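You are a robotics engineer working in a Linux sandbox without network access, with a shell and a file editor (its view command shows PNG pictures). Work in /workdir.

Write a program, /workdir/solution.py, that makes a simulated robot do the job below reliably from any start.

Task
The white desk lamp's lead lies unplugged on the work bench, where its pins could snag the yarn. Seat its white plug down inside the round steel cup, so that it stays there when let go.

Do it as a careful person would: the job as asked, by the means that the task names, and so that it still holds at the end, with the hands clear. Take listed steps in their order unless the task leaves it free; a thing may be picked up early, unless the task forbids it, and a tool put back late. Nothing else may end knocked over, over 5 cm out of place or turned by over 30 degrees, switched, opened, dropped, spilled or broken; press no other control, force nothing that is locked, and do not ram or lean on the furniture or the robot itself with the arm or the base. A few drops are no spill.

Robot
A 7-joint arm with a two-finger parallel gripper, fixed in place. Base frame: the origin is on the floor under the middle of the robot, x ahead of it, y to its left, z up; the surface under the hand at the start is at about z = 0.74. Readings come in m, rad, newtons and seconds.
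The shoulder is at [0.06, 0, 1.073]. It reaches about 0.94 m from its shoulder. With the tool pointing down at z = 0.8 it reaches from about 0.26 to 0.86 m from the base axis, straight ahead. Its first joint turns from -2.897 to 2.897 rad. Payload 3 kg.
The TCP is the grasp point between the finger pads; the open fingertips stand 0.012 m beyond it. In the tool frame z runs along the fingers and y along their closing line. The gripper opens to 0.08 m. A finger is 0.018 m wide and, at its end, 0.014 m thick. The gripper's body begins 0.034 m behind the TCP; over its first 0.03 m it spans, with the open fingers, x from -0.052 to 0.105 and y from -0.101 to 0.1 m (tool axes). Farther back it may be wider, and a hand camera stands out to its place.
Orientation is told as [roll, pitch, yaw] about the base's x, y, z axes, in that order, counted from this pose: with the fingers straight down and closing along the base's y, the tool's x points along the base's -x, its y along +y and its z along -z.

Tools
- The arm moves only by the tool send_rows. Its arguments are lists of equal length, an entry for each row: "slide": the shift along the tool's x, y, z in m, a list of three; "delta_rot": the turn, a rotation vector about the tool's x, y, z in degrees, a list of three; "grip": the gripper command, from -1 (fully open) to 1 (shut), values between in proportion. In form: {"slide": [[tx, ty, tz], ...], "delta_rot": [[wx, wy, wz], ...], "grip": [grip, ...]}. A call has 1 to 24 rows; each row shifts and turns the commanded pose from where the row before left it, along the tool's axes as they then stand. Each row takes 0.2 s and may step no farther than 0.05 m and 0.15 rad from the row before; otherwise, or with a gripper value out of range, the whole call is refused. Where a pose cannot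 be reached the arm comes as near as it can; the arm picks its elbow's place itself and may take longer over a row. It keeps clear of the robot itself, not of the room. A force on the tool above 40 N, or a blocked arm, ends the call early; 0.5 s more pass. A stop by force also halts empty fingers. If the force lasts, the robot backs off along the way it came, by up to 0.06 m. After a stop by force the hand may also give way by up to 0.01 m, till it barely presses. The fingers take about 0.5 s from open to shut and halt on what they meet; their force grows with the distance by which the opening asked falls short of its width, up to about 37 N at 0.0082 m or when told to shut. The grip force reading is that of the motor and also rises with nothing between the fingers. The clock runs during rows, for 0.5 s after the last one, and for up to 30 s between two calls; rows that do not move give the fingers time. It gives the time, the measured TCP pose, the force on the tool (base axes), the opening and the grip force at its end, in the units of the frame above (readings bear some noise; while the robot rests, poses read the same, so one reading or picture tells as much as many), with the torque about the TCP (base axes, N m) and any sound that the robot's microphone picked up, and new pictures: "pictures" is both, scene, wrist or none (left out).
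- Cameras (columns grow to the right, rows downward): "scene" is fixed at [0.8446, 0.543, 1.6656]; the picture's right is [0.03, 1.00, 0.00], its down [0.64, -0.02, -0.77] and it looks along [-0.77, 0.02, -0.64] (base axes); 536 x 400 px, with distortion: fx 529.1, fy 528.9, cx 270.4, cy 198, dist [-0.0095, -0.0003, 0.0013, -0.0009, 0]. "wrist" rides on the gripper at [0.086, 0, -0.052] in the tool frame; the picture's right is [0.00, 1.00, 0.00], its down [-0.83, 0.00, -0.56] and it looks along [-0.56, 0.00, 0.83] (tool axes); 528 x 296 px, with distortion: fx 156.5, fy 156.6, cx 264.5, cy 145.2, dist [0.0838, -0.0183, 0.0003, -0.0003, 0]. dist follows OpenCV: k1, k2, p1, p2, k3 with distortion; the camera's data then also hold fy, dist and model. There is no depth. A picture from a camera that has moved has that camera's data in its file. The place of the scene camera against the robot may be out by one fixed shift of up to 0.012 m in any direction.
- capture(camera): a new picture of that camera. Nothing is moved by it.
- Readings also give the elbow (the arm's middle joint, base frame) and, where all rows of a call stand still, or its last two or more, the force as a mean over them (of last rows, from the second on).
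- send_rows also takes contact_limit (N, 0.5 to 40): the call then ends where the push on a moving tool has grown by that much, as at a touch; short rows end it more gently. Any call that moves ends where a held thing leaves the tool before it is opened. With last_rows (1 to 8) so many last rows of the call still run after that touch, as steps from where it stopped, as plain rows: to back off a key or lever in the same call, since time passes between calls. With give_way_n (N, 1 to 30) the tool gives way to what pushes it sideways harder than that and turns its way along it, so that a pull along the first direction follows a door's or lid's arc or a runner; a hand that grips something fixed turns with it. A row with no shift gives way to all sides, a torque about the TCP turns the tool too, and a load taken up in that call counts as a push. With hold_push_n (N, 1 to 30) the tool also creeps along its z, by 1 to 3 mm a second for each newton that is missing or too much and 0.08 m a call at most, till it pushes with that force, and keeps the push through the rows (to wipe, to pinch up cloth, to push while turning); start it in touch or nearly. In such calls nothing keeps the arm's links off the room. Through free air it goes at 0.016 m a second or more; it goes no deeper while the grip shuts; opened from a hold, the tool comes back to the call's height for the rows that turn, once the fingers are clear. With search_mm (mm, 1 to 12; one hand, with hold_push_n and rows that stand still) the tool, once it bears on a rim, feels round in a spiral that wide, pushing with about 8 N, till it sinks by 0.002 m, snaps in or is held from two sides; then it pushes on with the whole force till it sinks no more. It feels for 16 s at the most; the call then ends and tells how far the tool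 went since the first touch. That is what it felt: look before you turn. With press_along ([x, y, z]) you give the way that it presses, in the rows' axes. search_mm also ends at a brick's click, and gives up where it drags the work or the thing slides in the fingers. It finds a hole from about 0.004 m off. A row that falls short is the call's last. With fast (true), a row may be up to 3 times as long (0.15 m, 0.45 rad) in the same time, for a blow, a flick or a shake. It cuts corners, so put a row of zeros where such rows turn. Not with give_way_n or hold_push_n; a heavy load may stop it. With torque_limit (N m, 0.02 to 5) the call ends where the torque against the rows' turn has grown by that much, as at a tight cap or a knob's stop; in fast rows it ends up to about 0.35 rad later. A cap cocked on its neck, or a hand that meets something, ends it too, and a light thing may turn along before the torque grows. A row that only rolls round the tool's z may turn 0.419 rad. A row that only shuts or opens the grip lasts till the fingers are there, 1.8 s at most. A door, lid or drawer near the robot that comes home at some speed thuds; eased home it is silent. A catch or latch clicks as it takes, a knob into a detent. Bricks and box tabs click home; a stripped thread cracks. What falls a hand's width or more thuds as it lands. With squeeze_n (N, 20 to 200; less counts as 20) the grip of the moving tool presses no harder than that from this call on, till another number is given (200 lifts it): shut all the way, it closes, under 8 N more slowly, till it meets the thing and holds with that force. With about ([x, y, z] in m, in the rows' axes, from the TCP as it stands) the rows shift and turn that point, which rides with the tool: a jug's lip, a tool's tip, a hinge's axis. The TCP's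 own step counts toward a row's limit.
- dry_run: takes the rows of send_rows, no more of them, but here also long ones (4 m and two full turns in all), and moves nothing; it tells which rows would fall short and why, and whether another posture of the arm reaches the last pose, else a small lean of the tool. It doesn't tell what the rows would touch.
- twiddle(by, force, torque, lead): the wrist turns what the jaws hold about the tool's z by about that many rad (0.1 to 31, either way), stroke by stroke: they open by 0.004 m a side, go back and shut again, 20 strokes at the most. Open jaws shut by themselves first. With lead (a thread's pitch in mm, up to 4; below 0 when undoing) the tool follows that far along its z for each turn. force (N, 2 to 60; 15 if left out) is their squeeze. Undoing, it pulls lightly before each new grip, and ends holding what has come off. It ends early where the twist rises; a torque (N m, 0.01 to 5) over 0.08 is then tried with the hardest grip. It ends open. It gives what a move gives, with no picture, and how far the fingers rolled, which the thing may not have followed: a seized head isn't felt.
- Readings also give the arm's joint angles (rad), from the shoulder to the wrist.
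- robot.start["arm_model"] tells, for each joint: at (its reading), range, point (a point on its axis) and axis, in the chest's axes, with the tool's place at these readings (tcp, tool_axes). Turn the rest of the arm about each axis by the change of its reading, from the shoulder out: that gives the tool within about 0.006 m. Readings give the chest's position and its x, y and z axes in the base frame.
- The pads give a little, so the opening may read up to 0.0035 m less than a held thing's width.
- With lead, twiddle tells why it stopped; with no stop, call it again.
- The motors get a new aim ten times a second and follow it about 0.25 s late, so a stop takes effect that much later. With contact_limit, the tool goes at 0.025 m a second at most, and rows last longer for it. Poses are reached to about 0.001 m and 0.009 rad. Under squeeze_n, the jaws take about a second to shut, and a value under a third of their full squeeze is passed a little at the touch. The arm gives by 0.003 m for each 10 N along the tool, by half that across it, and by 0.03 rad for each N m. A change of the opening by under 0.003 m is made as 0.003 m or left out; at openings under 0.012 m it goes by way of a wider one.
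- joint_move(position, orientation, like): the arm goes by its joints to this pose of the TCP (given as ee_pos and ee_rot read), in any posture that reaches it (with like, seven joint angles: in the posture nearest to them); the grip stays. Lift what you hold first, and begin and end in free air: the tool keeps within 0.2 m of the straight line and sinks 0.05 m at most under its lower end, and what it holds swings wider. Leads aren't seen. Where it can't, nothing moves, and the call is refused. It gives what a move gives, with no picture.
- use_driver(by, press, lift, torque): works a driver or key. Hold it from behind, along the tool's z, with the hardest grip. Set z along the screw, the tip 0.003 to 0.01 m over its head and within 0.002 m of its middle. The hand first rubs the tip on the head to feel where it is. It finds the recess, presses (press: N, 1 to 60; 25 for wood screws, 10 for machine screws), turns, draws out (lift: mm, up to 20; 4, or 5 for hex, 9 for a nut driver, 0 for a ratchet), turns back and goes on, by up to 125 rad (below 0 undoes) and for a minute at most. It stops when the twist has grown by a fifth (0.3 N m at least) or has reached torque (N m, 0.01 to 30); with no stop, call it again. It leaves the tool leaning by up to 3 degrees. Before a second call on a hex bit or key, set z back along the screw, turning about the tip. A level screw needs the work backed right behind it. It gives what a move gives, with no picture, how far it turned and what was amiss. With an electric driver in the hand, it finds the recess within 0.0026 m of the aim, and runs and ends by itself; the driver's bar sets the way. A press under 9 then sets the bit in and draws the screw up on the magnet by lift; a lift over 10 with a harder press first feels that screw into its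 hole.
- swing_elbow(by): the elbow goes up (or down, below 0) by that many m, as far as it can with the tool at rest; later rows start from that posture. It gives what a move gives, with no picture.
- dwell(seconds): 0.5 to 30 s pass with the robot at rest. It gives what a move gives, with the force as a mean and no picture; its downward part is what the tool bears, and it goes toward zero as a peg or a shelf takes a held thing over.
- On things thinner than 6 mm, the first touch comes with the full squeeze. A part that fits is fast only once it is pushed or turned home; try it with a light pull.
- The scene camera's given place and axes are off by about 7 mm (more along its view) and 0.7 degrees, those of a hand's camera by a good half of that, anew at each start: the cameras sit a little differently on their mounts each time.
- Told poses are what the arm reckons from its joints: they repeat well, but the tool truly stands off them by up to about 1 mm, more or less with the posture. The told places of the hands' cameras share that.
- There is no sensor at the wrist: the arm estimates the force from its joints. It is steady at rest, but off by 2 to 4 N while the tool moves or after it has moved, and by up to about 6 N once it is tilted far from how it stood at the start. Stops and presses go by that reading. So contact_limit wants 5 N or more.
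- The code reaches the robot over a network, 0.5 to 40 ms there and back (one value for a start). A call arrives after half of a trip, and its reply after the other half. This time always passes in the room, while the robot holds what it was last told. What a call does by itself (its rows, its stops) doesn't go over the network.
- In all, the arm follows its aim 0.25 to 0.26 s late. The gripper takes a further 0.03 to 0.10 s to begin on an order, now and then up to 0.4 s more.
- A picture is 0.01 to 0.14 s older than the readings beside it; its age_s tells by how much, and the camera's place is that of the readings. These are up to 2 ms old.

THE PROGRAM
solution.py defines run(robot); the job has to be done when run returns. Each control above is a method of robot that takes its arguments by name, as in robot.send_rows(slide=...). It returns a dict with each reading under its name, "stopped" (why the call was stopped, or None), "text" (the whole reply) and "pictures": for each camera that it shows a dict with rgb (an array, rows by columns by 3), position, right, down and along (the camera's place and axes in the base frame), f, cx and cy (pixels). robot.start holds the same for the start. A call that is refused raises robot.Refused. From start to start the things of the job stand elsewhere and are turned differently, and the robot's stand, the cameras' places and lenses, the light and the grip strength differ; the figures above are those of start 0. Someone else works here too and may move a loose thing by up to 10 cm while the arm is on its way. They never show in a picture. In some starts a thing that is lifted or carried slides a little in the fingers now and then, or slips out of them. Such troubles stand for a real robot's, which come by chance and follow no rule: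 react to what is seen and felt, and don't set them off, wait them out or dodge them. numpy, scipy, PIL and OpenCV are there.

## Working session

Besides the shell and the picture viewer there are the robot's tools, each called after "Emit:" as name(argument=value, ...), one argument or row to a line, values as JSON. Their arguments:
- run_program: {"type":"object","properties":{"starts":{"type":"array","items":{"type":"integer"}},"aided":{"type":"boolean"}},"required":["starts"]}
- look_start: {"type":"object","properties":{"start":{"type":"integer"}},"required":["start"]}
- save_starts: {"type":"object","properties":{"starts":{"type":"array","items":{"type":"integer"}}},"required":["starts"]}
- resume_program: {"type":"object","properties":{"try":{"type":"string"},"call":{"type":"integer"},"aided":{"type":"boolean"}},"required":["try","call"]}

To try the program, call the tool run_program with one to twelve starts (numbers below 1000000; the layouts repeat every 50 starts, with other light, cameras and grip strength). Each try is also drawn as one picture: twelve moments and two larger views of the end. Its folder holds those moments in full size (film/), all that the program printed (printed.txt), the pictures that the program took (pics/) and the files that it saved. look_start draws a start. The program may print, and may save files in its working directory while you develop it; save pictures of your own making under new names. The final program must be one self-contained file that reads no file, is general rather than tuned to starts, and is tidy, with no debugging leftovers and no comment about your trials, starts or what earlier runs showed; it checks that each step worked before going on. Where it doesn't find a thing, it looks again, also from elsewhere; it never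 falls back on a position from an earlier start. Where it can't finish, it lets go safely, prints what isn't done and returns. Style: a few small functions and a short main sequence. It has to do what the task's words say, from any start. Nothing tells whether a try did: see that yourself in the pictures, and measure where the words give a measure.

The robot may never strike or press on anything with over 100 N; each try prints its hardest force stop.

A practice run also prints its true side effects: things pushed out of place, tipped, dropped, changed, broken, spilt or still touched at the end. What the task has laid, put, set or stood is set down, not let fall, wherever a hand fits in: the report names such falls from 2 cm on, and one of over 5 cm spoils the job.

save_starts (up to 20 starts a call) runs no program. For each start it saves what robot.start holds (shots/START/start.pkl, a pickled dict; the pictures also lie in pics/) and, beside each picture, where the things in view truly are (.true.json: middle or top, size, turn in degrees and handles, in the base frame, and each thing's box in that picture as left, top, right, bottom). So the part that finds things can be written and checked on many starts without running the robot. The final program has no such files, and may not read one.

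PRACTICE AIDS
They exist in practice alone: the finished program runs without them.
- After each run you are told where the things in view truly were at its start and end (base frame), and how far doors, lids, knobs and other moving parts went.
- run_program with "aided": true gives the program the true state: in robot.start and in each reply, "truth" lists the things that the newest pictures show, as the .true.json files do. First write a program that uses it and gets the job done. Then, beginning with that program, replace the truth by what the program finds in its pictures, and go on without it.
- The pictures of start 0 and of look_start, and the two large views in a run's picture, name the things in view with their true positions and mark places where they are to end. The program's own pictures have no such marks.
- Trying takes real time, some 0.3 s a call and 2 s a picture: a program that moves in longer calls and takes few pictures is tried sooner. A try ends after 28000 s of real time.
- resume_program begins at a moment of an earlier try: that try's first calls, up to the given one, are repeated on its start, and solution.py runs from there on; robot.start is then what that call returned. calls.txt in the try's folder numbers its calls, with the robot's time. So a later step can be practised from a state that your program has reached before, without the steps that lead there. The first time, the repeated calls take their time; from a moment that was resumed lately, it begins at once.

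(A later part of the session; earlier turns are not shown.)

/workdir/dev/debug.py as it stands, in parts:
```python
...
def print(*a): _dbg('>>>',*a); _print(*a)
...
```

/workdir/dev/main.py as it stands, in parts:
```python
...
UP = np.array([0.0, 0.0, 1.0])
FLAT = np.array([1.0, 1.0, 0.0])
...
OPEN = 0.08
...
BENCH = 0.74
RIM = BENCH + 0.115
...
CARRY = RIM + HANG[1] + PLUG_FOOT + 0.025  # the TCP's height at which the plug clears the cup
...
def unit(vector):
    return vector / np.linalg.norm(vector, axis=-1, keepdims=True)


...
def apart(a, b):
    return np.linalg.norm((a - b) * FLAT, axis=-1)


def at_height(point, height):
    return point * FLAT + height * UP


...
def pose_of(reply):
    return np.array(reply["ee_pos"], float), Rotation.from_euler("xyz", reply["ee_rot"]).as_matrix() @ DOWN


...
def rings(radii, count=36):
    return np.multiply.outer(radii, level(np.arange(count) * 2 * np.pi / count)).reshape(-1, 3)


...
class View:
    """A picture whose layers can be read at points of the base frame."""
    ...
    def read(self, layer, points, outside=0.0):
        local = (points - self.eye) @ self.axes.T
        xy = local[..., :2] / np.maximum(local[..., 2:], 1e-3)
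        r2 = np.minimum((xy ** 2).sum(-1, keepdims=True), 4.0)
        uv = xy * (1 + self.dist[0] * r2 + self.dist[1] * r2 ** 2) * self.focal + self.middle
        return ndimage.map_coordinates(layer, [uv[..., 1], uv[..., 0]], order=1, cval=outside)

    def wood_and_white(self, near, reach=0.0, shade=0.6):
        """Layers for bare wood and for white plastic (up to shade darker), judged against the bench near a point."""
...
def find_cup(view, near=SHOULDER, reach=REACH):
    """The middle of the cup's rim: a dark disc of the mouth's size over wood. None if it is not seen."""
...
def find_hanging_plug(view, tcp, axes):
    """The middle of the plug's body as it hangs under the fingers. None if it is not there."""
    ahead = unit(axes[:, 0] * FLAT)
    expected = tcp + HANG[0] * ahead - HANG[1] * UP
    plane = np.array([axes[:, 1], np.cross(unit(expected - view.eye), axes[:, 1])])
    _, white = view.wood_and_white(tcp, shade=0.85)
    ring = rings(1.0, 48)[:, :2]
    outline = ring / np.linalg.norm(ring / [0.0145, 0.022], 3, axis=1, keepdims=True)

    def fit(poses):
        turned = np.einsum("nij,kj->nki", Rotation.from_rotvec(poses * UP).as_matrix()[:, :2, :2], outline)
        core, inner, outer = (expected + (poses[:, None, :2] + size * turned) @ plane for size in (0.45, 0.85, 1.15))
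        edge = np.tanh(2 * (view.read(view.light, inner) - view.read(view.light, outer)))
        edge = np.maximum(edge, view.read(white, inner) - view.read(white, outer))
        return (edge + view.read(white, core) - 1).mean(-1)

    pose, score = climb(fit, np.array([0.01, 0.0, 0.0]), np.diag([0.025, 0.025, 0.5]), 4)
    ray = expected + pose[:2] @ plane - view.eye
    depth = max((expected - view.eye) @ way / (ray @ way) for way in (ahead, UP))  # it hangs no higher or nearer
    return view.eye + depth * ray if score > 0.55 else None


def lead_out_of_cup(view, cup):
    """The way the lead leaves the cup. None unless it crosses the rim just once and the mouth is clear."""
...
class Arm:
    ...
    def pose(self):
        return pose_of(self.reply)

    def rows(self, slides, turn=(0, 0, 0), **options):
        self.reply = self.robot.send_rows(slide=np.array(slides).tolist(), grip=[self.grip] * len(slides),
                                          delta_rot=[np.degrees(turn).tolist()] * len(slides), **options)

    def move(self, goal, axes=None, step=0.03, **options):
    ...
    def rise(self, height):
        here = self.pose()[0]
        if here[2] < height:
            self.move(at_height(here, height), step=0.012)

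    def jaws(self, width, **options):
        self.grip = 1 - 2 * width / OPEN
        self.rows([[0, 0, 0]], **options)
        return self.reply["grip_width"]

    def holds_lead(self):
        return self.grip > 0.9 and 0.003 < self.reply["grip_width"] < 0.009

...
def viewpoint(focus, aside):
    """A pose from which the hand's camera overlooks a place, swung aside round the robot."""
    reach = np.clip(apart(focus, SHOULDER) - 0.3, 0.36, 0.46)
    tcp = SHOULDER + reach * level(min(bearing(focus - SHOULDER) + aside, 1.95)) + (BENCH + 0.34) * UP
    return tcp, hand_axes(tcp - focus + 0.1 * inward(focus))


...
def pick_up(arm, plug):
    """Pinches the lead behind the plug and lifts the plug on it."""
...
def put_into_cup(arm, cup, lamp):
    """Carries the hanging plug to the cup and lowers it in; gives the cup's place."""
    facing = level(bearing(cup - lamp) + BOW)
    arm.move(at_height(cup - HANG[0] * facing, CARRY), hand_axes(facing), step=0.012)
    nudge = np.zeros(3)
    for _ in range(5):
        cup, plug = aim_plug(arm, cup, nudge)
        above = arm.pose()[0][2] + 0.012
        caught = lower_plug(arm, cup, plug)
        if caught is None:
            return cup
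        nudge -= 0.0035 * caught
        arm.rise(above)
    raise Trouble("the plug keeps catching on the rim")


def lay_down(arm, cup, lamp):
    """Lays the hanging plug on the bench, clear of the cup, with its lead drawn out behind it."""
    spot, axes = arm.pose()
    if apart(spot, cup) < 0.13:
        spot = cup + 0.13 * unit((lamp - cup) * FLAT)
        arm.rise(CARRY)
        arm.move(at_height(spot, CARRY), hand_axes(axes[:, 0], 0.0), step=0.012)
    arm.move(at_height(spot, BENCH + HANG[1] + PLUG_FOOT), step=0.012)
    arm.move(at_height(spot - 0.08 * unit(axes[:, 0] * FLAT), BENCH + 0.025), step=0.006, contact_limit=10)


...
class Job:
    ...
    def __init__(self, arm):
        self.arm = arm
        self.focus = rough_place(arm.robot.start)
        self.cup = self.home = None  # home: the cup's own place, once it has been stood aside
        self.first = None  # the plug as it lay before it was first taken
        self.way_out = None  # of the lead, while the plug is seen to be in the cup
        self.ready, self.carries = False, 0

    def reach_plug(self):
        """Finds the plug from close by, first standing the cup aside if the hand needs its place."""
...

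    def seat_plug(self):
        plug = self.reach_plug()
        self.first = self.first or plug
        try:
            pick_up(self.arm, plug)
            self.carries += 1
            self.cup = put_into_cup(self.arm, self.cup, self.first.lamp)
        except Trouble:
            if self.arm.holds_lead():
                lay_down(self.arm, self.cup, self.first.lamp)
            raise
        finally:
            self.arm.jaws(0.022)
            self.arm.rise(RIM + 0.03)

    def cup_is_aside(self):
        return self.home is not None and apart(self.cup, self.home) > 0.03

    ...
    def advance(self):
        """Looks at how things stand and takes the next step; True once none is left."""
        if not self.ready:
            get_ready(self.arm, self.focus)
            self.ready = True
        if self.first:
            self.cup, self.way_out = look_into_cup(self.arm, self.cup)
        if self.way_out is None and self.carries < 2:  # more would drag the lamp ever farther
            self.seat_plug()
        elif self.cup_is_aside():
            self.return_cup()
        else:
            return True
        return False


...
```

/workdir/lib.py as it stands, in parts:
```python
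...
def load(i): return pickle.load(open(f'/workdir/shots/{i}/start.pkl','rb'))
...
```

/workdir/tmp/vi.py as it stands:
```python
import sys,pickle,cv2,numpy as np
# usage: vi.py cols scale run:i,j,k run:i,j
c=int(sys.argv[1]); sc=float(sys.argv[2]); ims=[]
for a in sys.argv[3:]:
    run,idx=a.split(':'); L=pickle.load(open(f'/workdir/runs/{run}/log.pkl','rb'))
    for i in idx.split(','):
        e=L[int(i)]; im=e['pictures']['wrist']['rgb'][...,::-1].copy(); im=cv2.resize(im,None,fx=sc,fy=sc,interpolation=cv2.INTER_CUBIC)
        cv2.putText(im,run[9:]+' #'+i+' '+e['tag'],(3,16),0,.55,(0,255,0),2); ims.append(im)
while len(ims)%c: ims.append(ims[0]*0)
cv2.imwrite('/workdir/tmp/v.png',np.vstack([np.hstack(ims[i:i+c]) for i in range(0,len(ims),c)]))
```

View /workdir/runs/038_start51/film.png

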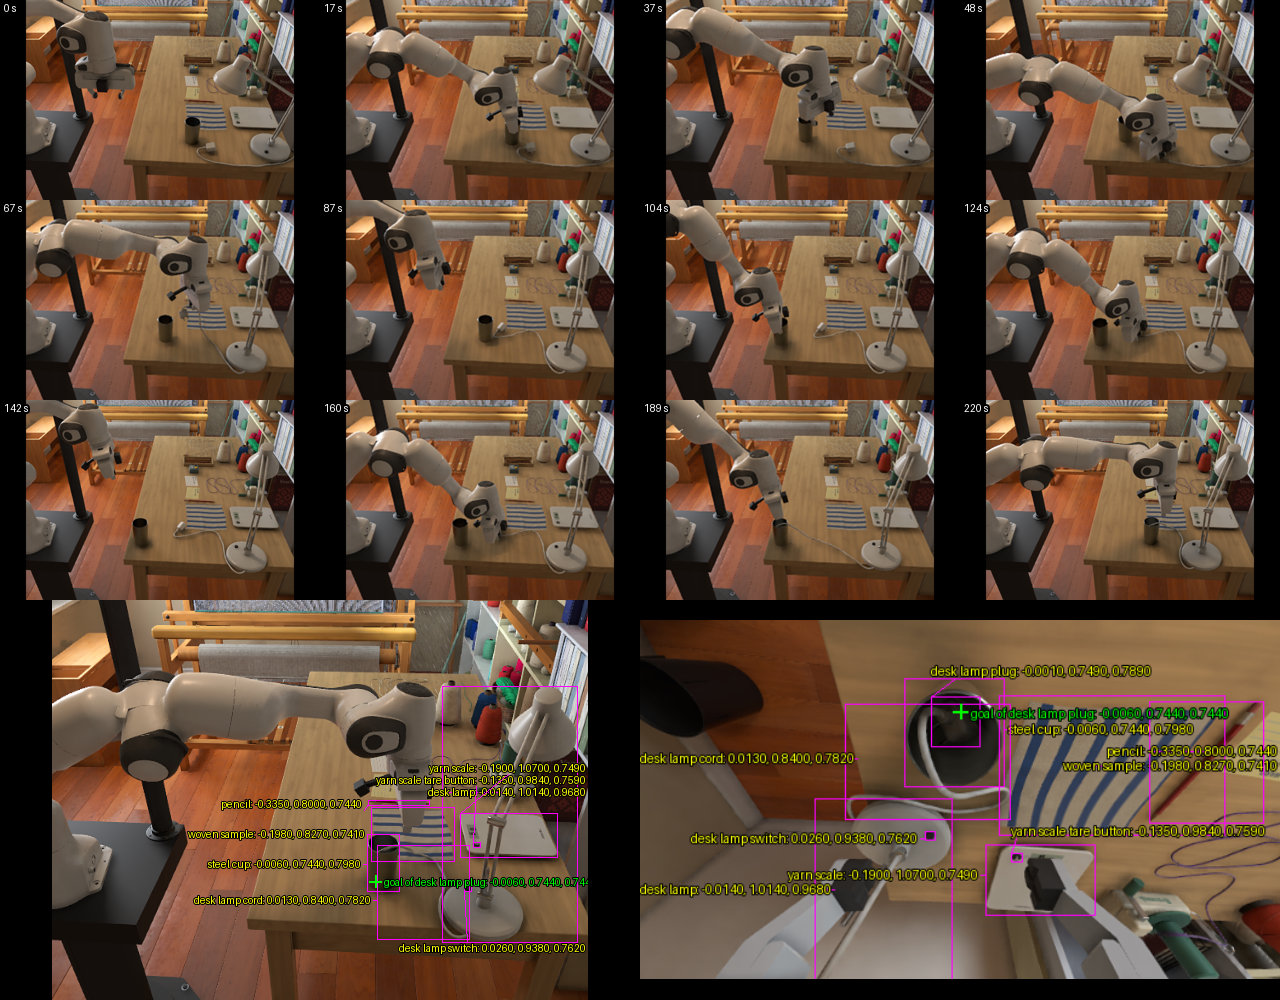

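```bash
cd /workdir && python3 - <<'E'
p='dev/main.py'; s=open(p).read()
a='''    arm.move(at_height(spot - 0.08 * unit(axes[:, 0] * FLAT), BENCH + 0.025), step=0.006, contact_limit=10)
'''
assert s.count(a)==1
s=s.replace(a,'''    with suppress(Trouble):  # the plug is down, so this may end at a touch
        arm.move(at_height(spot - 0.08 * unit(axes[:, 0] * FLAT), BENCH + 0.025), step=0.006, contact_limit=10)
''')
open(p,'w').write(s)
E
cat > dev/exp11.py <<'E'

_pic=put_into_cup; _n=[0]
def put_into_cup(arm,cup,lamp):
    _n[0]+=1
    if _n[0]==1:
        a=arm.pose()[0]; arm.move(a+0.3*(at_height(cup,CARRY)-a),step=0.012)
        arm.jaws(0.02); arm.rows([[0,0,0]]*3); arm.jaws(0)
    return _pic(arm,cup,lamp)
E
cat dev/main.py dev/debug.py dev/exp11.py > solution.py
```

```text
(no output)
```

Emit:
run_program(
  starts=[13,19,22,29],
  aided=true,
)

```text
start 13: the program ran to its end; ended at 190 s after 127 calls; force stops 0; side effects: bench lamp cord is still touched; picture: runs/039_start13/film.png
truly, at the start (base frame, m): desk lamp plug middle [0.11, 0.784, 0.761], turned 2.0 degrees; steel cup middle [0.039, 0.58, 0.798], turned 93.0 degrees
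truly, at the end (base frame, m): desk lamp plug middle [0.087, 0.554, 0.872], turned 123.0 degrees; steel cup top [0.039, 0.57, 0.744], turned 83.0 degrees; desk lamp cord middle [0.032, 0.652, 0.854]; steel cup middle [0.039, 0.57, 0.798], turned 83.0 degrees; woven sample middle [-0.148, 0.782, 0.742], its own corners [[-0.252, 0.671, 0.742], [-0.05, 0.694, 0.741], [-0.046, 0.883, 0.741], [-0.262, 0.871, 0.741]], 99% lying open; desk lamp middle [0.056, 0.968, 0.968], turned -172.0 degrees; desk lamp switch middle [0.019, 0.89, 0.762], slid to -0.0 (shut 0.0, open 0.002); yarn scale tare button middle [-0.085, 0.934, 0.759], slid to -0.0 (shut 0.0, open 0.002); pencil middle [-0.285, 0.75, 0.744], turned 88.0 degrees
truly, parts that move: yarn scale tare button slides from 0 (shut) to 2 (open) mm: -0 at the start, -0 to -0 on the way, -0 at the end; desk lamp switch slides from 0 (shut) to 2 (open) mm: -0 at the start, -0 to -0 on the way, -0 at the end; tool drawer slides from 0 (shut) to 300 (open) mm: 0 at the start, 0 to 0 on the way, 0 at the end
Trouble: the lead has slipped out of the jaws
Trouble: the lead is not in the jaws
Trouble: the plug is not seen under the fingers
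The plug is in the cup.

start 19: the program ran to its end; ended at 161 s after 107 calls; force stops 0; side effects: none; picture: runs/039_start19/film.png
truly, at the start (base frame, m): desk lamp plug middle [0.597, 0.442, 0.761], turned -43.0 degrees; steel cup middle [0.253, 0.407, 0.798], turned 101.0 degrees
truly, at the end (base frame, m): desk lamp plug middle [0.259, 0.404, 0.788], turned 55.0 degrees; steel cup middle [0.253, 0.407, 0.798], turned 100.0 degrees; desk lamp cord middle [0.396, 0.482, 0.784]; woven sample middle [0.409, 0.619, 0.741], its own corners [[0.258, 0.62, 0.742], [0.415, 0.471, 0.741], [0.554, 0.615, 0.741], [0.396, 0.765, 0.741]], 100% lying open; pencil middle [0.293, 0.697, 0.744], turned 43.0 degrees; tool drawer middle [0.215, 0.544, 0.626], slid to 0.0 (shut 0.0, open 0.3); old warp slip middle [0.205, 0.735, 0.74], its own corners [[0.135, 0.76, 0.74], [0.216, 0.662, 0.74], [0.275, 0.711, 0.74], [0.193, 0.809, 0.74]], 100% lying open; desk lamp switch middle [0.606, 0.577, 0.762], slid to -0.0 (shut 0.0, open 0.002); desk lamp middle [0.682, 0.617, 0.968], turned 151.0 degrees; yarn scale tare button middle [0.565, 0.685, 0.759], slid to -0.0 (shut 0.0, open 0.002)
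truly, parts that move: yarn scale tare button slides from 0 (shut) to 2 (open) mm: -0 at the start, -0 to -0 on the way, -0 at the end; desk lamp switch slides from 0 (shut) to 2 (open) mm: -0 at the start, -0 to -0 on the way, -0 at the end; tool drawer slides from 0 (shut) to 300 (open) mm: 0 at the start, 0 to 0 on the way, 0 at the end; count key slides from 0 (shut) to 4 (open) mm: -0 at the start, -0 to -0 on the way, -0 at the end; zero key slides from 0 (shut) to 4 (open) mm: -0 at the start, -0 to -0 on the way, -0 at the end; ball winder crank turns from 0 (shut) to 360 (open) degrees: -0 at the start, -0 to -0 on the way, -0 at the end
Trouble: the lead has slipped out of the jaws
The plug is in the cup.

start 22: the program ran to its end; ended at 146 s after 104 calls; force stops 0; side effects: none; picture: runs/039_start22/film.png
truly, at the start (base frame, m): desk lamp plug middle [0.11, 0.834, 0.761], turned 2.0 degrees; steel cup top [0.006, 0.5, 0.744], turned -8.0 degrees
truly, at the end (base frame, m): desk lamp plug middle [0.012, 0.503, 0.79], turned 113.0 degrees; steel cup top [0.006, 0.499, 0.744], turned -9.0 degrees; steel cup middle [0.006, 0.499, 0.798], turned -9.0 degrees; desk lamp cord middle [0.024, 0.674, 0.784]; woven sample middle [-0.148, 0.827, 0.741], its own corners [[-0.256, 0.721, 0.742], [-0.039, 0.726, 0.741], [-0.043, 0.926, 0.741], [-0.26, 0.921, 0.741]], 100% lying open; tool drawer middle [-0.232, 0.636, 0.626], slid to 0.0 (shut 0.0, open 0.3); desk lamp switch middle [0.044, 0.929, 0.762], slid to -0.0 (shut 0.0, open 0.002); pencil middle [-0.285, 0.8, 0.744], turned 88.0 degrees
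truly, parts that move: yarn scale tare button slides from 0 (shut) to 2 (open) mm: -0 at the start, -0 to -0 on the way, -0 at the end; desk lamp switch slides from 0 (shut) to 2 (open) mm: -0 at the start, -0 to -0 on the way, -0 at the end; tool drawer slides from 0 (shut) to 300 (open) mm: 0 at the start, 0 to 0 on the way, 0 at the end
Trouble: the lead has slipped out of the jaws
The plug is in the cup.

start 29: the program ran to its end; ended at 183 s after 124 calls; force stops 0; side effects: none; picture: runs/039_start29/film.png
truly, at the start (base frame, m): desk lamp plug middle [0.06, 0.734, 0.761], turned 2.0 degrees; steel cup middle [0.008, 0.605, 0.798], turned 134.0 degrees
truly, at the end (base frame, m): desk lamp plug middle [0.007, 0.6, 0.79], turned 139.0 degrees; steel cup middle [0.004, 0.594, 0.798], turned 162.0 degrees; desk lamp cord middle [-0.02, 0.698, 0.785]; desk lamp middle [-0.01, 0.915, 0.968], turned -143.0 degrees; desk lamp switch middle [-0.004, 0.83, 0.762], slid to -0.0 (shut 0.0, open 0.002); woven sample middle [-0.198, 0.727, 0.741], its own corners [[-0.306, 0.621, 0.742], [-0.089, 0.627, 0.741], [-0.093, 0.827, 0.741], [-0.31, 0.821, 0.741]], 100% lying open; yarn scale tare button middle [-0.135, 0.884, 0.759], slid to -0.0 (shut 0.0, open 0.002); pencil middle [-0.335, 0.7, 0.744], turned 88.0 degrees; yarn scale middle [-0.19, 0.97, 0.749], turned 0.0 degrees
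truly, parts that move: yarn scale tare button slides from 0 (shut) to 2 (open) mm: -0 at the start, -0 to -0 on the way, -0 at the end; desk lamp switch slides from 0 (shut) to 2 (open) mm: -0 at the start, -0 to -0 on the way, -0 at the end; tool drawer slides from 0 (shut) to 300 (open) mm: 0 at the start, 0 to 0 on the way, 0 at the end
Trouble: the lead has slipped out of the jaws
The plug is in the cup.
```

```bash
cd /workdir && cut -c1-210 runs/039_start13/dbg.txt | tail -48; python3 - <<'E'
import pickle
L=pickle.load(open('/workdir/runs/039_start13/log.pkl','rb')); print(len(L))
E
n=$(grep -c '^#' runs/039_start13/dbg.txt); python3 tmp/vi.py 3 1.0 039_start13:$((n-9)),$((n-8)),$((n-7)),$((n-6)),$((n-5)),$((n-4)),$((n-3)),$((n-2)),$((n-1))
```

```text
     find_cup err mm [ 0.  -0.3]
     way out None
#17 look_into_cup t=99.7 tcp [0.0465, 0.5095, 0.9406] plug [0.084, 0.716, 0.757] 42 cup [0.02  0.479 0.798] 0
     find_cup err mm [-0.9  0.1]
     way out None
#18 survey t=102.2 tcp [0.0699, 0.4095, 1.0797] plug [0.084, 0.716, 0.757] 42 cup [0.02  0.479 0.798] 0
     find_cup err mm [0.  0.1]
     find_plug err mm [-3.5 -3.   9. ]
#19 look_at_plug t=106.4 tcp [0.1431, 0.605, 0.9553] plug [0.084, 0.716, 0.757] 42 cup [0.02  0.479 0.798] 0
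     find_plug err mm [2.1 2.6 9. ]
#20 look_at_plug t=108.2 tcp [0.1238, 0.5877, 0.9555] plug [0.084, 0.716, 0.757] 42 cup [0.02  0.479 0.798] 0
     find_plug err mm [1.6 2.4 9. ]
     find_cup None
    ! touch_down pick_up t 116.5 [0.1367, 0.6729, 0.754] F [0.0, 0.1, 0.8] w 0.0251 stopped in row 10: the force on the tool changed by as much as was ask 
#21 look_under_hand t=126.5 tcp [0.1278, 0.5881, 0.9752] plug [0.093, 0.578, 0.889] 95 cup [0.02  0.479 0.798] 0
     find_hanging_plug err mm [ 17.4  15.1 -64.2]
#22 look_under_hand t=130.5 tcp [0.0177, 0.4941, 0.98] plug [0.019, 0.458, 0.893] 95 cup [0.02  0.479 0.798] 0
     find_hanging_plug None
     find_cup err mm [0.2 0.7]
#23 look_under_hand t=132.6 tcp [0.0214, 0.4699, 0.9813] plug [0.012, 0.434, 0.894] 94 cup [0.02  0.479 0.798] 0
     find_hanging_plug err mm [-15.5  23.  -55.6]
     find_cup err mm [-0.2 -0.2]
#24 look_under_hand t=136.6 tcp [0.0454, 0.4915, 1.0461] plug [0.035, 0.455, 0.959] 93 cup [0.02  0.479 0.798] 0
     find_hanging_plug None
     find_cup None
#25 look_under_hand t=139.2 tcp [0.0431, 0.4671, 0.9816] plug [0.023, 0.437, 0.893] 93 cup [0.02  0.479 0.798] 0
     find_hanging_plug err mm [ -8.1  25.3 -55.6]
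     find_cup None
#26 look_under_hand t=141.5 tcp [0.0396, 0.4431, 0.9793] plug [0.038, 0.407, 0.891] 93 cup [0.02  0.479 0.798] 0
     find_hanging_plug None
     find_cup err mm [ 0.  -0.2]
>>> Trouble: the plug is not seen under the fingers
#27 look_into_cup t=161.5 tcp [0.0174, 0.5189, 0.9399] plug [0.069, 0.501, 0.864] 119 cup [0.019 0.479 0.798] 0
     find_cup err mm [ 1.  -0.3]
     way out None
#28 look_into_cup t=164.2 tcp [0.0457, 0.5092, 0.9399] plug [0.075, 0.478, 0.859] 109 cup [0.019 0.479 0.798] 0
     find_cup err mm [ 0.3 -0.1]
     way out None
#29 look_at_cup t=168.0 tcp [0.0223, 0.449, 0.9649] plug [0.075, 0.428, 0.871] 100 cup [0.019 0.479 0.798] 0
     find_cup err mm [ 1.4 -0.1]
#30 shift_cup t=169.9 tcp [0.0211, 0.4669, 0.8998] plug [0.071, 0.44, 0.805] 98 cup [0.019 0.479 0.798] 0
     find_cup err mm [1.4 0.6]
#31 look_at_cup t=187.6 tcp [0.0402, 0.5489, 0.965] plug [0.084, 0.523, 0.872] 94 cup [0.039 0.57  0.798] 0
     find_cup err mm [0.6 0.2]
#32 look_into_cup t=189.6 tcp [0.0384, 0.6106, 0.9406] plug [0.087, 0.554, 0.872] 84 cup [0.039 0.57  0.798] 0
     find_cup err mm [0.8 0. ]
     way out -20
>>> The plug is in the cup.
33
```

View /workdir/tmp/v.png

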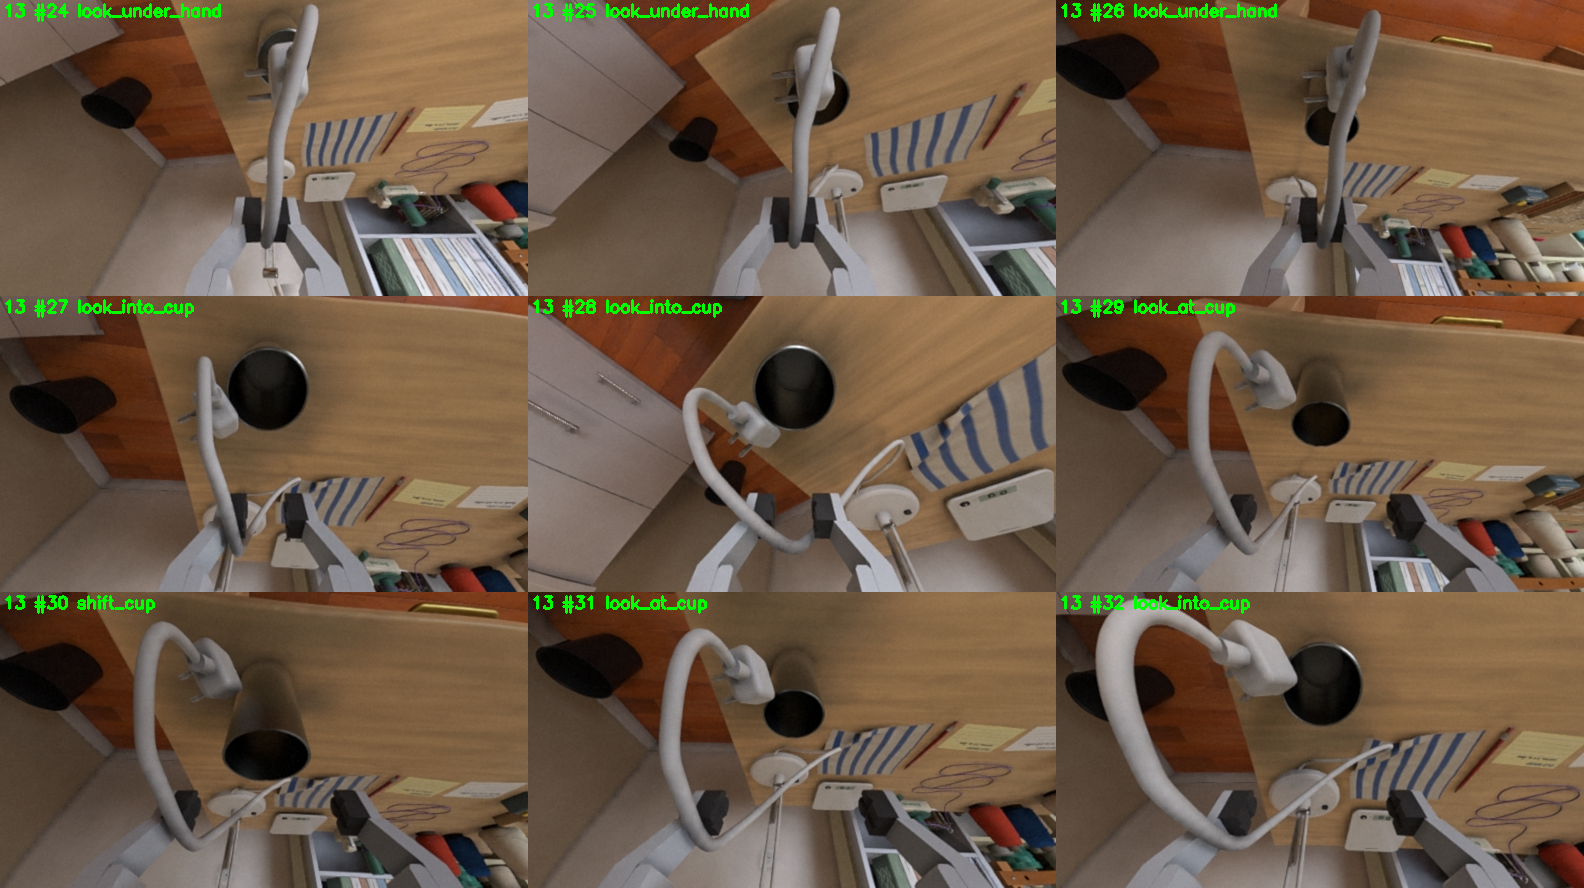

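```bash
cd /workdir && cat > tmp/lo.py <<'E'
import sys,glob,pickle,os; sys.path[:0]=['/workdir/dev']
import numpy as np
from main import *
from multiprocessing import Pool
def one(f):
    out=[]; L=pickle.load(open(f,'rb'))
    for i,e in enumerate(L):
        if e['tag']!='look_into_cup' or 'steel cup' not in e['truth'] or 'desk lamp plug' not in e['truth']: continue
        c=np.array(e['truth']['steel cup']['centre']); p=np.array(e['truth']['desk lamp plug']['centre'])
        v=View(e['pictures']['wrist'],pose_of(e)[1]@e['mount']); rim=find_cup(v,at_height(c,RIM),0.14)
        if rim is None: continue
        _,white=v.wood_and_white(rim)
        n=[int((v.read(white,rim+rings(r,72))>0.5).sum()) for r in (0.015,0.021,0.027,0.033,0.039,0.045)]
        out.append((f[14:-8],i,bool(apart(p,c)<0.02 and p[2]<0.82),lead_out_of_cup(v,rim) is not None,n))
    return out
if __name__=='__main__':
    fs=sorted(glob.glob('/workdir/runs/02[3568]*/log.pkl')+glob.glob('/workdir/runs/0[3-9]*/log.pkl'))
    R=sum(Pool(2).map(one,fs),[])
    A=np.array([r[4] for r in R if r[2] and r[3]]); print(len(A)); print(np.percentile(A,[0,2,10,50,90,98,100],axis=0))
    print('inside, rejected',[r for r in R if r[2] and not r[3]]); print('outside, accepted',[r for r in R if not r[2] and r[3]]); print('outside',sum(not r[2] for r in R))
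E
python3 tmp/lo.py
```

```text
107
[[ 0.    0.    2.    2.    2.    1.  ]
 [ 0.    0.    3.    3.    2.    2.  ]
 [ 0.    3.    3.    4.    2.    2.  ]
 [12.    8.    4.   10.    3.    3.  ]
 [19.   14.4  15.   20.   13.4  14.  ]
 [22.   19.   21.   21.88 19.88 22.  ]
 [22.   19.   21.   31.   24.   23.  ]]
inside, rejected []
outside, accepted [('038_start4', 17, False, True, [0, 6, 12, 12, 13, 13]), ('039_start13', 32, False, True, [0, 0, 7, 25, 10, 11])]
outside 144
```

```bash
cd /workdir && grep -v '^     ' runs/038_start4/dbg.txt | cut -c1-200 | sed -n '9,50p'; python3 tmp/vi.py 2 1.4 038_start4:17,18
```

```text
#7 look_under_hand t=35.2 tcp [0.082, 0.5183, 0.9818] plug [0.09, 0.505, 0.908] 88 cup [0.074 0.552 0.798] 0
>>> Trouble: the plug is not seen under the fingers
#8 look_into_cup t=53.9 tcp [0.0756, 0.5909, 0.9399] plug [0.014, 0.656, 0.758] 70 cup [0.074 0.552 0.798] 0
#9 look_into_cup t=56.6 tcp [0.1036, 0.5781, 0.9397] plug [0.014, 0.656, 0.758] 70 cup [0.074 0.552 0.798] 0
#10 survey t=59.3 tcp [0.089, 0.4596, 1.0805] plug [0.014, 0.656, 0.758] 70 cup [0.074 0.552 0.798] 0
#11 look_at_cup t=63.5 tcp [0.0732, 0.5216, 0.9653] plug [0.014, 0.656, 0.758] 70 cup [0.074 0.552 0.798] 0
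#12 shift_cup t=65.3 tcp [0.074, 0.5392, 0.8996] plug [0.014, 0.656, 0.758] 70 cup [0.074 0.552 0.798] 0
#13 look_at_cup t=83.1 tcp [0.0924, 0.4122, 0.9646] plug [0.014, 0.656, 0.758] 70 cup [0.094 0.442 0.798] 0
#14 survey t=85.4 tcp [0.0307, 0.359, 1.0796] plug [0.014, 0.656, 0.758] 70 cup [0.094 0.442 0.798] 0
#15 look_at_plug t=89.2 tcp [0.059, 0.5751, 0.9547] plug [0.014, 0.656, 0.758] 70 cup [0.094 0.442 0.798] 0
    ! touch_down pick_up t 97.7 [0.0589, 0.6529, 0.7539] F [1.3, -1.4, 1.3] w 0.0238 stopped in row 9: the force on the tool changed by as much as was aske 
    ! touch_down pick_up t 99.9 [0.0588, 0.6528, 0.7539] F [1.1, -1.1, 0.7] w 0.0135 stopped in row 2: the force on the tool changed by as much as was aske 
>>> Trouble: the lead is not in the jaws
#16 look_into_cup t=109.0 tcp [0.0972, 0.4825, 0.9395] plug [0.07, 0.473, 0.88] 85 cup [0.094 0.442 0.798] 0
#17 look_into_cup t=111.7 tcp [0.125, 0.4674, 0.9403] plug [0.102, 0.471, 0.88] 84 cup [0.094 0.442 0.798] 0
#18 look_at_cup t=115.5 tcp [0.0912, 0.4126, 0.9642] plug [0.036, 0.409, 0.905] 85 cup [0.094 0.442 0.798] 0
#19 shift_cup t=117.5 tcp [0.0924, 0.4289, 0.9003] plug [0.04, 0.426, 0.841] 84 cup [0.094 0.442 0.798] 0
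#20 look_at_cup t=135.4 tcp [0.0731, 0.5219, 0.9653] plug [0.016, 0.507, 0.912] 79 cup [0.075 0.552 0.798] 0
#21 look_into_cup t=137.3 tcp [0.0764, 0.5909, 0.9398] plug [0.023, 0.574, 0.887] 74 cup [0.075 0.552 0.798] 0
#22 look_into_cup t=140.0 tcp [0.1048, 0.5774, 0.9403] plug [0.08, 0.547, 0.799] 63 cup [0.074 0.542 0.798] 0
>>> The plug is in the cup.
```

View /workdir/tmp/v.png

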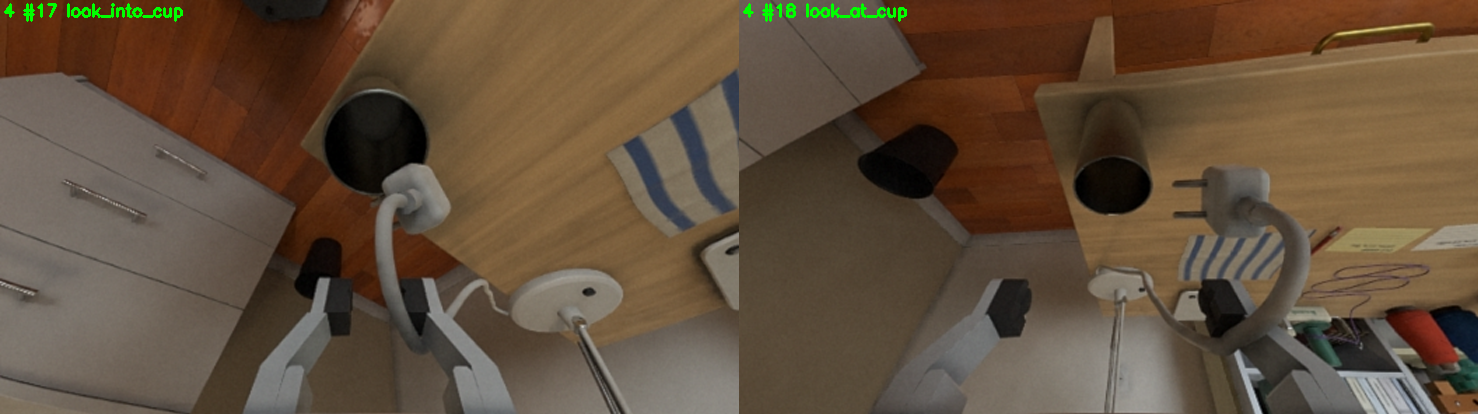

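```bash
cd /workdir && python3 - <<'E'
p='dev/main.py'; s=open(p).read()
def rep(a,b):
    global s
    assert s.count(a)==1,(s.count(a),a)
    s=s.replace(a,b)
def cut(a,b,new):
    global s
    i=s.index(a); j=s.index(b,i) if b else len(s); s=s[:i]+new+s[j:]
rep('''    return view.eye + depth * ray if score > 0.55 else None
''','''    return view.eye + depth * ray if score > 0.55 and depth * ray[2] > expected[2] - view.eye[2] - 0.03 else None
''')
rep('''    depth = max((expected - view.eye) @ way / (ray @ way) for way in (ahead, UP))  # it hangs no higher or nearer
    return view.eye + depth * ray if score > 0.55 and depth * ray[2] > expected[2] - view.eye[2] - 0.03 else None
''','''    depth = max((expected - view.eye) @ way / (ray @ way) for way in (ahead, UP))  # it hangs no higher or nearer
    plug = view.eye + depth * ray
    return plug if score > 0.55 and plug[2] > expected[2] - 0.03 else None
''')
rep('''    """Carries the hanging plug to the cup and lowers it in; gives the cup's place."""''','''    """Carries the hanging plug to the cup, lowers it in and lets go; gives the cup's place."""''')
rep('''        if caught is None:
            return cup
''','''        if caught is None:
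            arm.jaws(0.022)
            arm.rise(RIM + 0.07)
            return cup
''')
cut('    def seat_plug(self):','    def cup_is_aside','''    def seat_plug(self):
        plug = self.reach_plug()
        self.first, self.lowered = self.first or plug, False
        try:
            pick_up(self.arm, plug)
            self.carries += 1
            self.cup = put_into_cup(self.arm, self.cup, self.first.lamp)
            self.lowered = True
        finally:
            if self.arm.holds_lead():
                lay_down(self.arm, self.cup, self.first.lamp)
            self.arm.jaws(OPEN)  # wide, or a fingertip would hook the lead
            self.arm.rise(RIM + 0.07)

''')
rep("        self.ready, self.carries = False, 0\n","        self.ready = self.lowered = False\n        self.carries = 0\n")
rep("        if self.first:\n","        if self.lowered:\n")
open(p,'w').write(s)
E
sed -n '/^class Job/,$p' dev/main.py
```

```text
class Job:
    """What is known so far, and the next step that follows from it."""

    def __init__(self, arm):
        self.arm = arm
        self.focus = rough_place(arm.robot.start)
        self.cup = self.home = None  # home: the cup's own place, once it has been stood aside
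        self.first = None  # the plug as it lay before it was first taken
        self.way_out = None  # of the lead, while the plug is seen to be in the cup
        self.ready = self.lowered = False
        self.carries = 0

    def reach_plug(self):
        """Finds the plug from close by, first standing the cup aside if the hand needs its place."""
        for _ in range(3):
            self.cup, plug, overview = survey(self.arm, self.focus)
            self.focus = plug.middle
            if not crowds(self.cup, plug):
                plug, view = look_at_plug(self.arm, plug)
                cup = find_cup(view, plug.hold, HAND_ROOM)
                self.cup = self.cup if cup is None else cup
                if not crowds(self.cup, plug, -0.01):
                    return plug
            self.home = self.cup if self.home is None else self.home
            spot = free_spot(overview, self.cup, plug, (self.first or plug).middle)
            self.cup = shift_cup(self.arm, self.cup, spot, inward(self.cup))
        raise Trouble("the cup stays in the hand's way")

    def seat_plug(self):
        plug = self.reach_plug()
        self.first, self.lowered = self.first or plug, False
        try:
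            pick_up(self.arm, plug)
            self.carries += 1
            self.cup = put_into_cup(self.arm, self.cup, self.first.lamp)
            self.lowered = True
        finally:
            if self.arm.holds_lead():
                lay_down(self.arm, self.cup, self.first.lamp)
            self.arm.jaws(OPEN)  # wide, or a fingertip would hook the lead
            self.arm.rise(RIM + 0.07)

    def cup_is_aside(self):
        return self.home is not None and apart(self.cup, self.home) > 0.03

    def return_cup(self):
        side = inward(self.cup)
        if self.way_out is not None:  # the fingers keep off the lead
            side = self.way_out * np.copysign(1, self.way_out @ side)
        self.cup = shift_cup(self.arm, self.cup, self.home, side)

    def advance(self):
        """Looks at how things stand and takes the next step; True once none is left."""
        if not self.ready:
            get_ready(self.arm, self.focus)
            self.ready = True
        if self.lowered:
            self.cup, self.way_out = look_into_cup(self.arm, self.cup)
        if self.way_out is None and self.carries < 2:  # more would drag the lamp ever farther
            self.seat_plug()
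        elif self.cup_is_aside():
            self.return_cup()
        else:
            return True
        return False


def run(robot):
    job = Job(Arm(robot))
    for _ in range(7):
        try:
            if job.advance():
                break
        except (Trouble, robot.Refused) as trouble:
            print("Trouble:", trouble)
    with suppress(Trouble, robot.Refused):
        if job.cup_is_aside():
            job.return_cup()
        job.arm.rise(RIM + 0.08)
    print("Not done: the plug is not seen to be in the cup." if job.way_out is None else "The plug is in the cup.")
    if job.cup_is_aside():
        print("Not done: the cup is not back in its place.")
```

```bash
cd /workdir && python3 - <<'E'
p='dev/main.py'; s=open(p).read()
def rep(a,b):
    global s
    assert s.count(a)==1,(s.count(a),a)
    s=s.replace(a,b)
rep('''    with suppress(Trouble):  # the plug is down, so this may end at a touch
        arm.move(at_height(spot - 0.08 * unit(axes[:, 0] * FLAT), BENCH + 0.025), step=0.006, contact_limit=10)
''','''    arm.move(at_height(spot - 0.08 * unit(axes[:, 0] * FLAT), BENCH + 0.025), step=0.006, contact_limit=10)
''')
rep('''            if self.arm.holds_lead():
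                lay_down(self.arm, self.cup, self.first.lamp)
''','''            if self.arm.holds_lead():
                with suppress(Trouble):
                    lay_down(self.arm, self.cup, self.first.lamp)
''')
rep('''        if self.lowered:
            self.cup,''','''        self.way_out = None
        if self.lowered:
            self.cup,''')
rep('''        job.arm.rise(RIM + 0.08)
''','''        job.arm.rise(RIM + 0.07)
        job.arm.move(*viewpoint(job.focus, 0.0))
''')
open(p,'w').write(s)
E
awk 'length>120' dev/main.py; cat dev/main.py dev/debug.py > solution.py; cp dev/main.py dev/main_v4.py
```

```text
(no output)
```

Emit:
run_program(
  starts=[101,102,107,108,110,111,112,115,116,117,120,121],
  aided=true,
)

```text
start 101: the program ran to its end; ended at 111 s after 79 calls; force stops 0; side effects: none; picture: runs/040_start101/film.png
truly, at the start (base frame, m): desk lamp plug middle [0.06, 0.834, 0.761], turned 2.0 degrees; steel cup top [-0.007, 0.749, 0.744], turned -178.0 degrees
truly, at the end (base frame, m): steel cup top [-0.004, 0.752, 0.744], turned -179.0 degrees; steel cup middle [-0.004, 0.752, 0.798], turned -179.0 degrees
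truly, parts that move: yarn scale tare button slides from 0 (shut) to 2 (open) mm: -0 at the start, -0 to -0 on the way, -0 at the end; desk lamp switch slides from 0 (shut) to 2 (open) mm: -0 at the start, -0 to -0 on the way, -0 at the end; tool drawer slides from 0 (shut) to 300 (open) mm: 0 at the start, 0 to 0 on the way, 0 at the end
The plug is in the cup.

start 102: the program ran to its end; ended at 112 s after 78 calls; force stops 0; side effects: none; picture: runs/040_start102/film.png
truly, at the start (base frame, m): desk lamp plug middle [0.11, 0.834, 0.761], turned 2.0 degrees; steel cup top [0.148, 0.725, 0.744], turned -165.0 degrees
truly, at the end (base frame, m): steel cup top [0.15, 0.727, 0.744], turned -164.0 degrees; steel cup middle [0.15, 0.727, 0.798], turned -164.0 degrees
truly, parts that move: yarn scale tare button slides from 0 (shut) to 2 (open) mm: -0 at the start, -0 to -0 on the way, -0 at the end; desk lamp switch slides from 0 (shut) to 2 (open) mm: -0 at the start, -0 to -0 on the way, -0 at the end
The plug is in the cup.

start 107: the program ran to its end; ended at 58 s after 45 calls; force stops 0; side effects: none; picture: runs/040_start107/film.png
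truly, at the start (base frame, m): desk lamp plug middle [0.16, 0.834, 0.761], turned 2.0 degrees; steel cup middle [0.067, 0.629, 0.798], turned -5.0 degrees
truly, at the end (base frame, m): steel cup middle [0.067, 0.629, 0.798], turned -5.0 degrees
truly, parts that move: desk lamp switch slides from 0 (shut) to 2 (open) mm: -0 at the start, -0 to -0 on the way, -0 at the end; yarn scale tare button slides from 0 (shut) to 2 (open) mm: -0 at the start, -0 to -0 on the way, -0 at the end
The plug is in the cup.

start 108: the program ran to its end; ended at 106 s after 76 calls; force stops 0; side effects: none; picture: runs/040_start108/film.png
truly, at the start (base frame, m): desk lamp plug middle [0.11, 0.784, 0.761], turned 2.0 degrees; steel cup top [0.152, 0.613, 0.744], turned -81.0 degrees; steel cup middle [0.152, 0.613, 0.798], turned -81.0 degrees
truly, at the end (base frame, m): desk lamp plug middle [0.156, 0.618, 0.793], turned 134.0 degrees; steel cup middle [0.153, 0.612, 0.798], turned -80.0 degrees; desk lamp cord middle [0.132, 0.757, 0.783]
truly, parts that move: yarn scale tare button slides from 0 (shut) to 2 (open) mm: -0 at the start, -0 to -0 on the way, -0 at the end; desk lamp switch slides from 0 (shut) to 2 (open) mm: -0 at the start, -0 to -0 on the way, -0 at the end; tool drawer slides from 0 (shut) to 300 (open) mm: 0 at the start, 0 to 0 on the way, 0 at the end
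The plug is in the cup.

start 110: the program ran to its end; ended at 71 s after 57 calls; force stops 0; side effects: none; picture: runs/040_start110/film.png
truly, at the start (base frame, m): desk lamp plug middle [0.11, 0.784, 0.761], turned 2.0 degrees; steel cup middle [0.03, 0.504, 0.798], turned -96.0 degrees
truly, at the end (base frame, m): desk lamp plug middle [0.036, 0.507, 0.79], turned 106.0 degrees; steel cup middle [0.03, 0.504, 0.798], turned -96.0 degrees; desk lamp cord middle [0.085, 0.69, 0.783]
truly, parts that move: yarn scale tare button slides from 0 (shut) to 2 (open) mm: -0 at the start, -0 to -0 on the way, -0 at the end; desk lamp switch slides from 0 (shut) to 2 (open) mm: -0 at the start, -0 to -0 on the way, -0 at the end; tool drawer slides from 0 (shut) to 300 (open) mm: 0 at the start, 0 to 0 on the way, 0 at the end
The plug is in the cup.

start 111: the program ran to its end; ended at 60 s after 46 calls; force stops 0; side effects: none; picture: runs/040_start111/film.png
truly, at the start (base frame, m): desk lamp plug middle [0.597, 0.442, 0.761], turned -43.0 degrees; steel cup top [0.218, 0.398, 0.744], turned 94.0 degrees; steel cup middle [0.218, 0.398, 0.798], turned 94.0 degrees
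truly, at the end (base frame, m): desk lamp plug middle [0.224, 0.396, 0.788], turned 51.0 degrees; steel cup top [0.218, 0.399, 0.744], turned 94.0 degrees; steel cup middle [0.218, 0.399, 0.798], turned 94.0 degrees; desk lamp cord middle [0.408, 0.444, 0.784]
truly, parts that move: yarn scale tare button slides from 0 (shut) to 2 (open) mm: -0 at the start, -0 to -0 on the way, -0 at the end; desk lamp switch slides from 0 (shut) to 2 (open) mm: -0 at the start, -0 to -0 on the way, -0 at the end
The plug is in the cup.

start 112: the program ran to its end; ended at 55 s after 41 calls; force stops 0; side effects: none; picture: runs/040_start112/film.png
truly, at the start (base frame, m): desk lamp plug middle [0.16, 0.784, 0.761], turned 2.0 degrees; steel cup top [0.036, 0.445, 0.744], turned -11.0 degrees; steel cup middle [0.036, 0.445, 0.798], turned -11.0 degrees
truly, at the end (base frame, m): desk lamp plug middle [0.042, 0.449, 0.788], turned 107.0 degrees; steel cup top [0.036, 0.445, 0.744], turned -11.0 degrees; steel cup middle [0.036, 0.445, 0.798], turned -11.0 degrees; desk lamp cord middle [0.093, 0.634, 0.785]
truly, parts that move: yarn scale tare button slides from 0 (shut) to 2 (open) mm: -0 at the start, -0 to -0 on the way, -0 at the end; desk lamp switch slides from 0 (shut) to 2 (open) mm: -0 at the start, -0 to -0 on the way, -0 at the end; tool drawer slides from 0 (shut) to 300 (open) mm: 0 at the start, 0 to 0 on the way, 0 at the end
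The plug is in the cup.

start 115: the program ran to its end; ended at 107 s after 77 calls; force stops 0; side effects: none; picture: runs/040_start115/film.png
truly, at the start (base frame, m): desk lamp plug middle [0.11, 0.784, 0.761], turned 2.0 degrees; steel cup top [0.002, 0.702, 0.744], turned -87.0 degrees; steel cup middle [0.002, 0.702, 0.798], turned -87.0 degrees; pencil middle [-0.285, 0.75, 0.744], turned 88.0 degrees
truly, at the end (base frame, m): steel cup top [0.004, 0.703, 0.744], turned -88.0 degrees; steel cup middle [0.004, 0.703, 0.798], turned -88.0 degrees
truly, parts that move: yarn scale tare button slides from 0 (shut) to 2 (open) mm: -0 at the start, -0 to -0 on the way, -0 at the end; desk lamp switch slides from 0 (shut) to 2 (open) mm: -0 at the start, -0 to -0 on the way, -0 at the end
The plug is in the cup.

start 116: the program ran to its end; ended at 60 s after 47 calls; force stops 0; side effects: none; picture: runs/040_start116/film.png
truly, at the start (base frame, m): desk lamp plug middle [0.597, 0.512, 0.761], turned -43.0 degrees; steel cup top [0.366, 0.491, 0.744], turned -43.0 degrees
truly, at the end (base frame, m): desk lamp plug middle [0.372, 0.489, 0.789], turned 50.0 degrees; steel cup middle [0.366, 0.491, 0.798], turned -43.0 degrees; desk lamp cord middle [0.55, 0.536, 0.782]
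truly, parts that move: yarn scale tare button slides from 0 (shut) to 2 (open) mm: -0 at the start, -0 to -0 on the way, -0 at the end; desk lamp switch slides from 0 (shut) to 2 (open) mm: -0 at the start, -0 to -0 on the way, -0 at the end
The plug is in the cup.

start 117: the program ran to its end; ended at 57 s after 42 calls; force stops 0; side effects: none; picture: runs/040_start117/film.png
truly, at the start (base frame, m): desk lamp plug middle [0.632, 0.477, 0.761], turned -43.0 degrees; steel cup middle [0.235, 0.414, 0.798], turned -80.0 degrees
truly, at the end (base frame, m): desk lamp plug middle [0.241, 0.412, 0.788], turned 55.0 degrees; steel cup top [0.235, 0.415, 0.744], turned -80.0 degrees; desk lamp cord middle [0.422, 0.474, 0.786]; steel cup middle [0.235, 0.415, 0.798], turned -80.0 degrees
truly, parts that move: yarn scale tare button slides from 0 (shut) to 2 (open) mm: -0 at the start, -0 to -0 on the way, -0 at the end; desk lamp switch slides from 0 (shut) to 2 (open) mm: -0 at the start, -0 to -0 on the way, -0 at the end; tool drawer slides from 0 (shut) to 300 (open) mm: 0 at the start, 0 to 0 on the way, 0 at the end
The plug is in the cup.

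start 120: the program ran to its end; ended at 56 s after 41 calls; force stops 0; side effects: none; picture: runs/040_start120/film.png
truly, at the start (base frame, m): desk lamp plug middle [0.11, 0.784, 0.761], turned 2.0 degrees; steel cup middle [0.113, 0.568, 0.798], turned 88.0 degrees
truly, at the end (base frame, m): desk lamp plug middle [0.118, 0.572, 0.788], turned 114.0 degrees; steel cup middle [0.113, 0.568, 0.798], turned 88.0 degrees; desk lamp cord middle [0.141, 0.759, 0.783]
truly, parts that move: yarn scale tare button slides from 0 (shut) to 2 (open) mm: -0 at the start, -0 to -0 on the way, -0 at the end; desk lamp switch slides from 0 (shut) to 2 (open) mm: -0 at the start, -0 to -0 on the way, -0 at the end; tool drawer slides from 0 (shut) to 300 (open) mm: 0 at the start, 0 to 0 on the way, 0 at the end
The plug is in the cup.

start 121: the program ran to its end; ended at 58 s after 43 calls; force stops 0; side effects: none; picture: runs/040_start121/film.png
truly, at the start (base frame, m): desk lamp plug middle [0.597, 0.512, 0.761], turned -43.0 degrees; steel cup top [0.304, 0.516, 0.744], turned -94.0 degrees
truly, at the end (base frame, m): steel cup top [0.304, 0.516, 0.744], turned -94.0 degrees; steel cup middle [0.304, 0.516, 0.798], turned -94.0 degrees; desk lamp cord middle [0.496, 0.541, 0.783]
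truly, parts that move: yarn scale tare button slides from 0 (shut) to 2 (open) mm: -0 at the start, -0 to -0 on the way, -0 at the end; desk lamp switch slides from 0 (shut) to 2 (open) mm: -0 at the start, -0 to -0 on the way, -0 at the end
The plug is in the cup.
```

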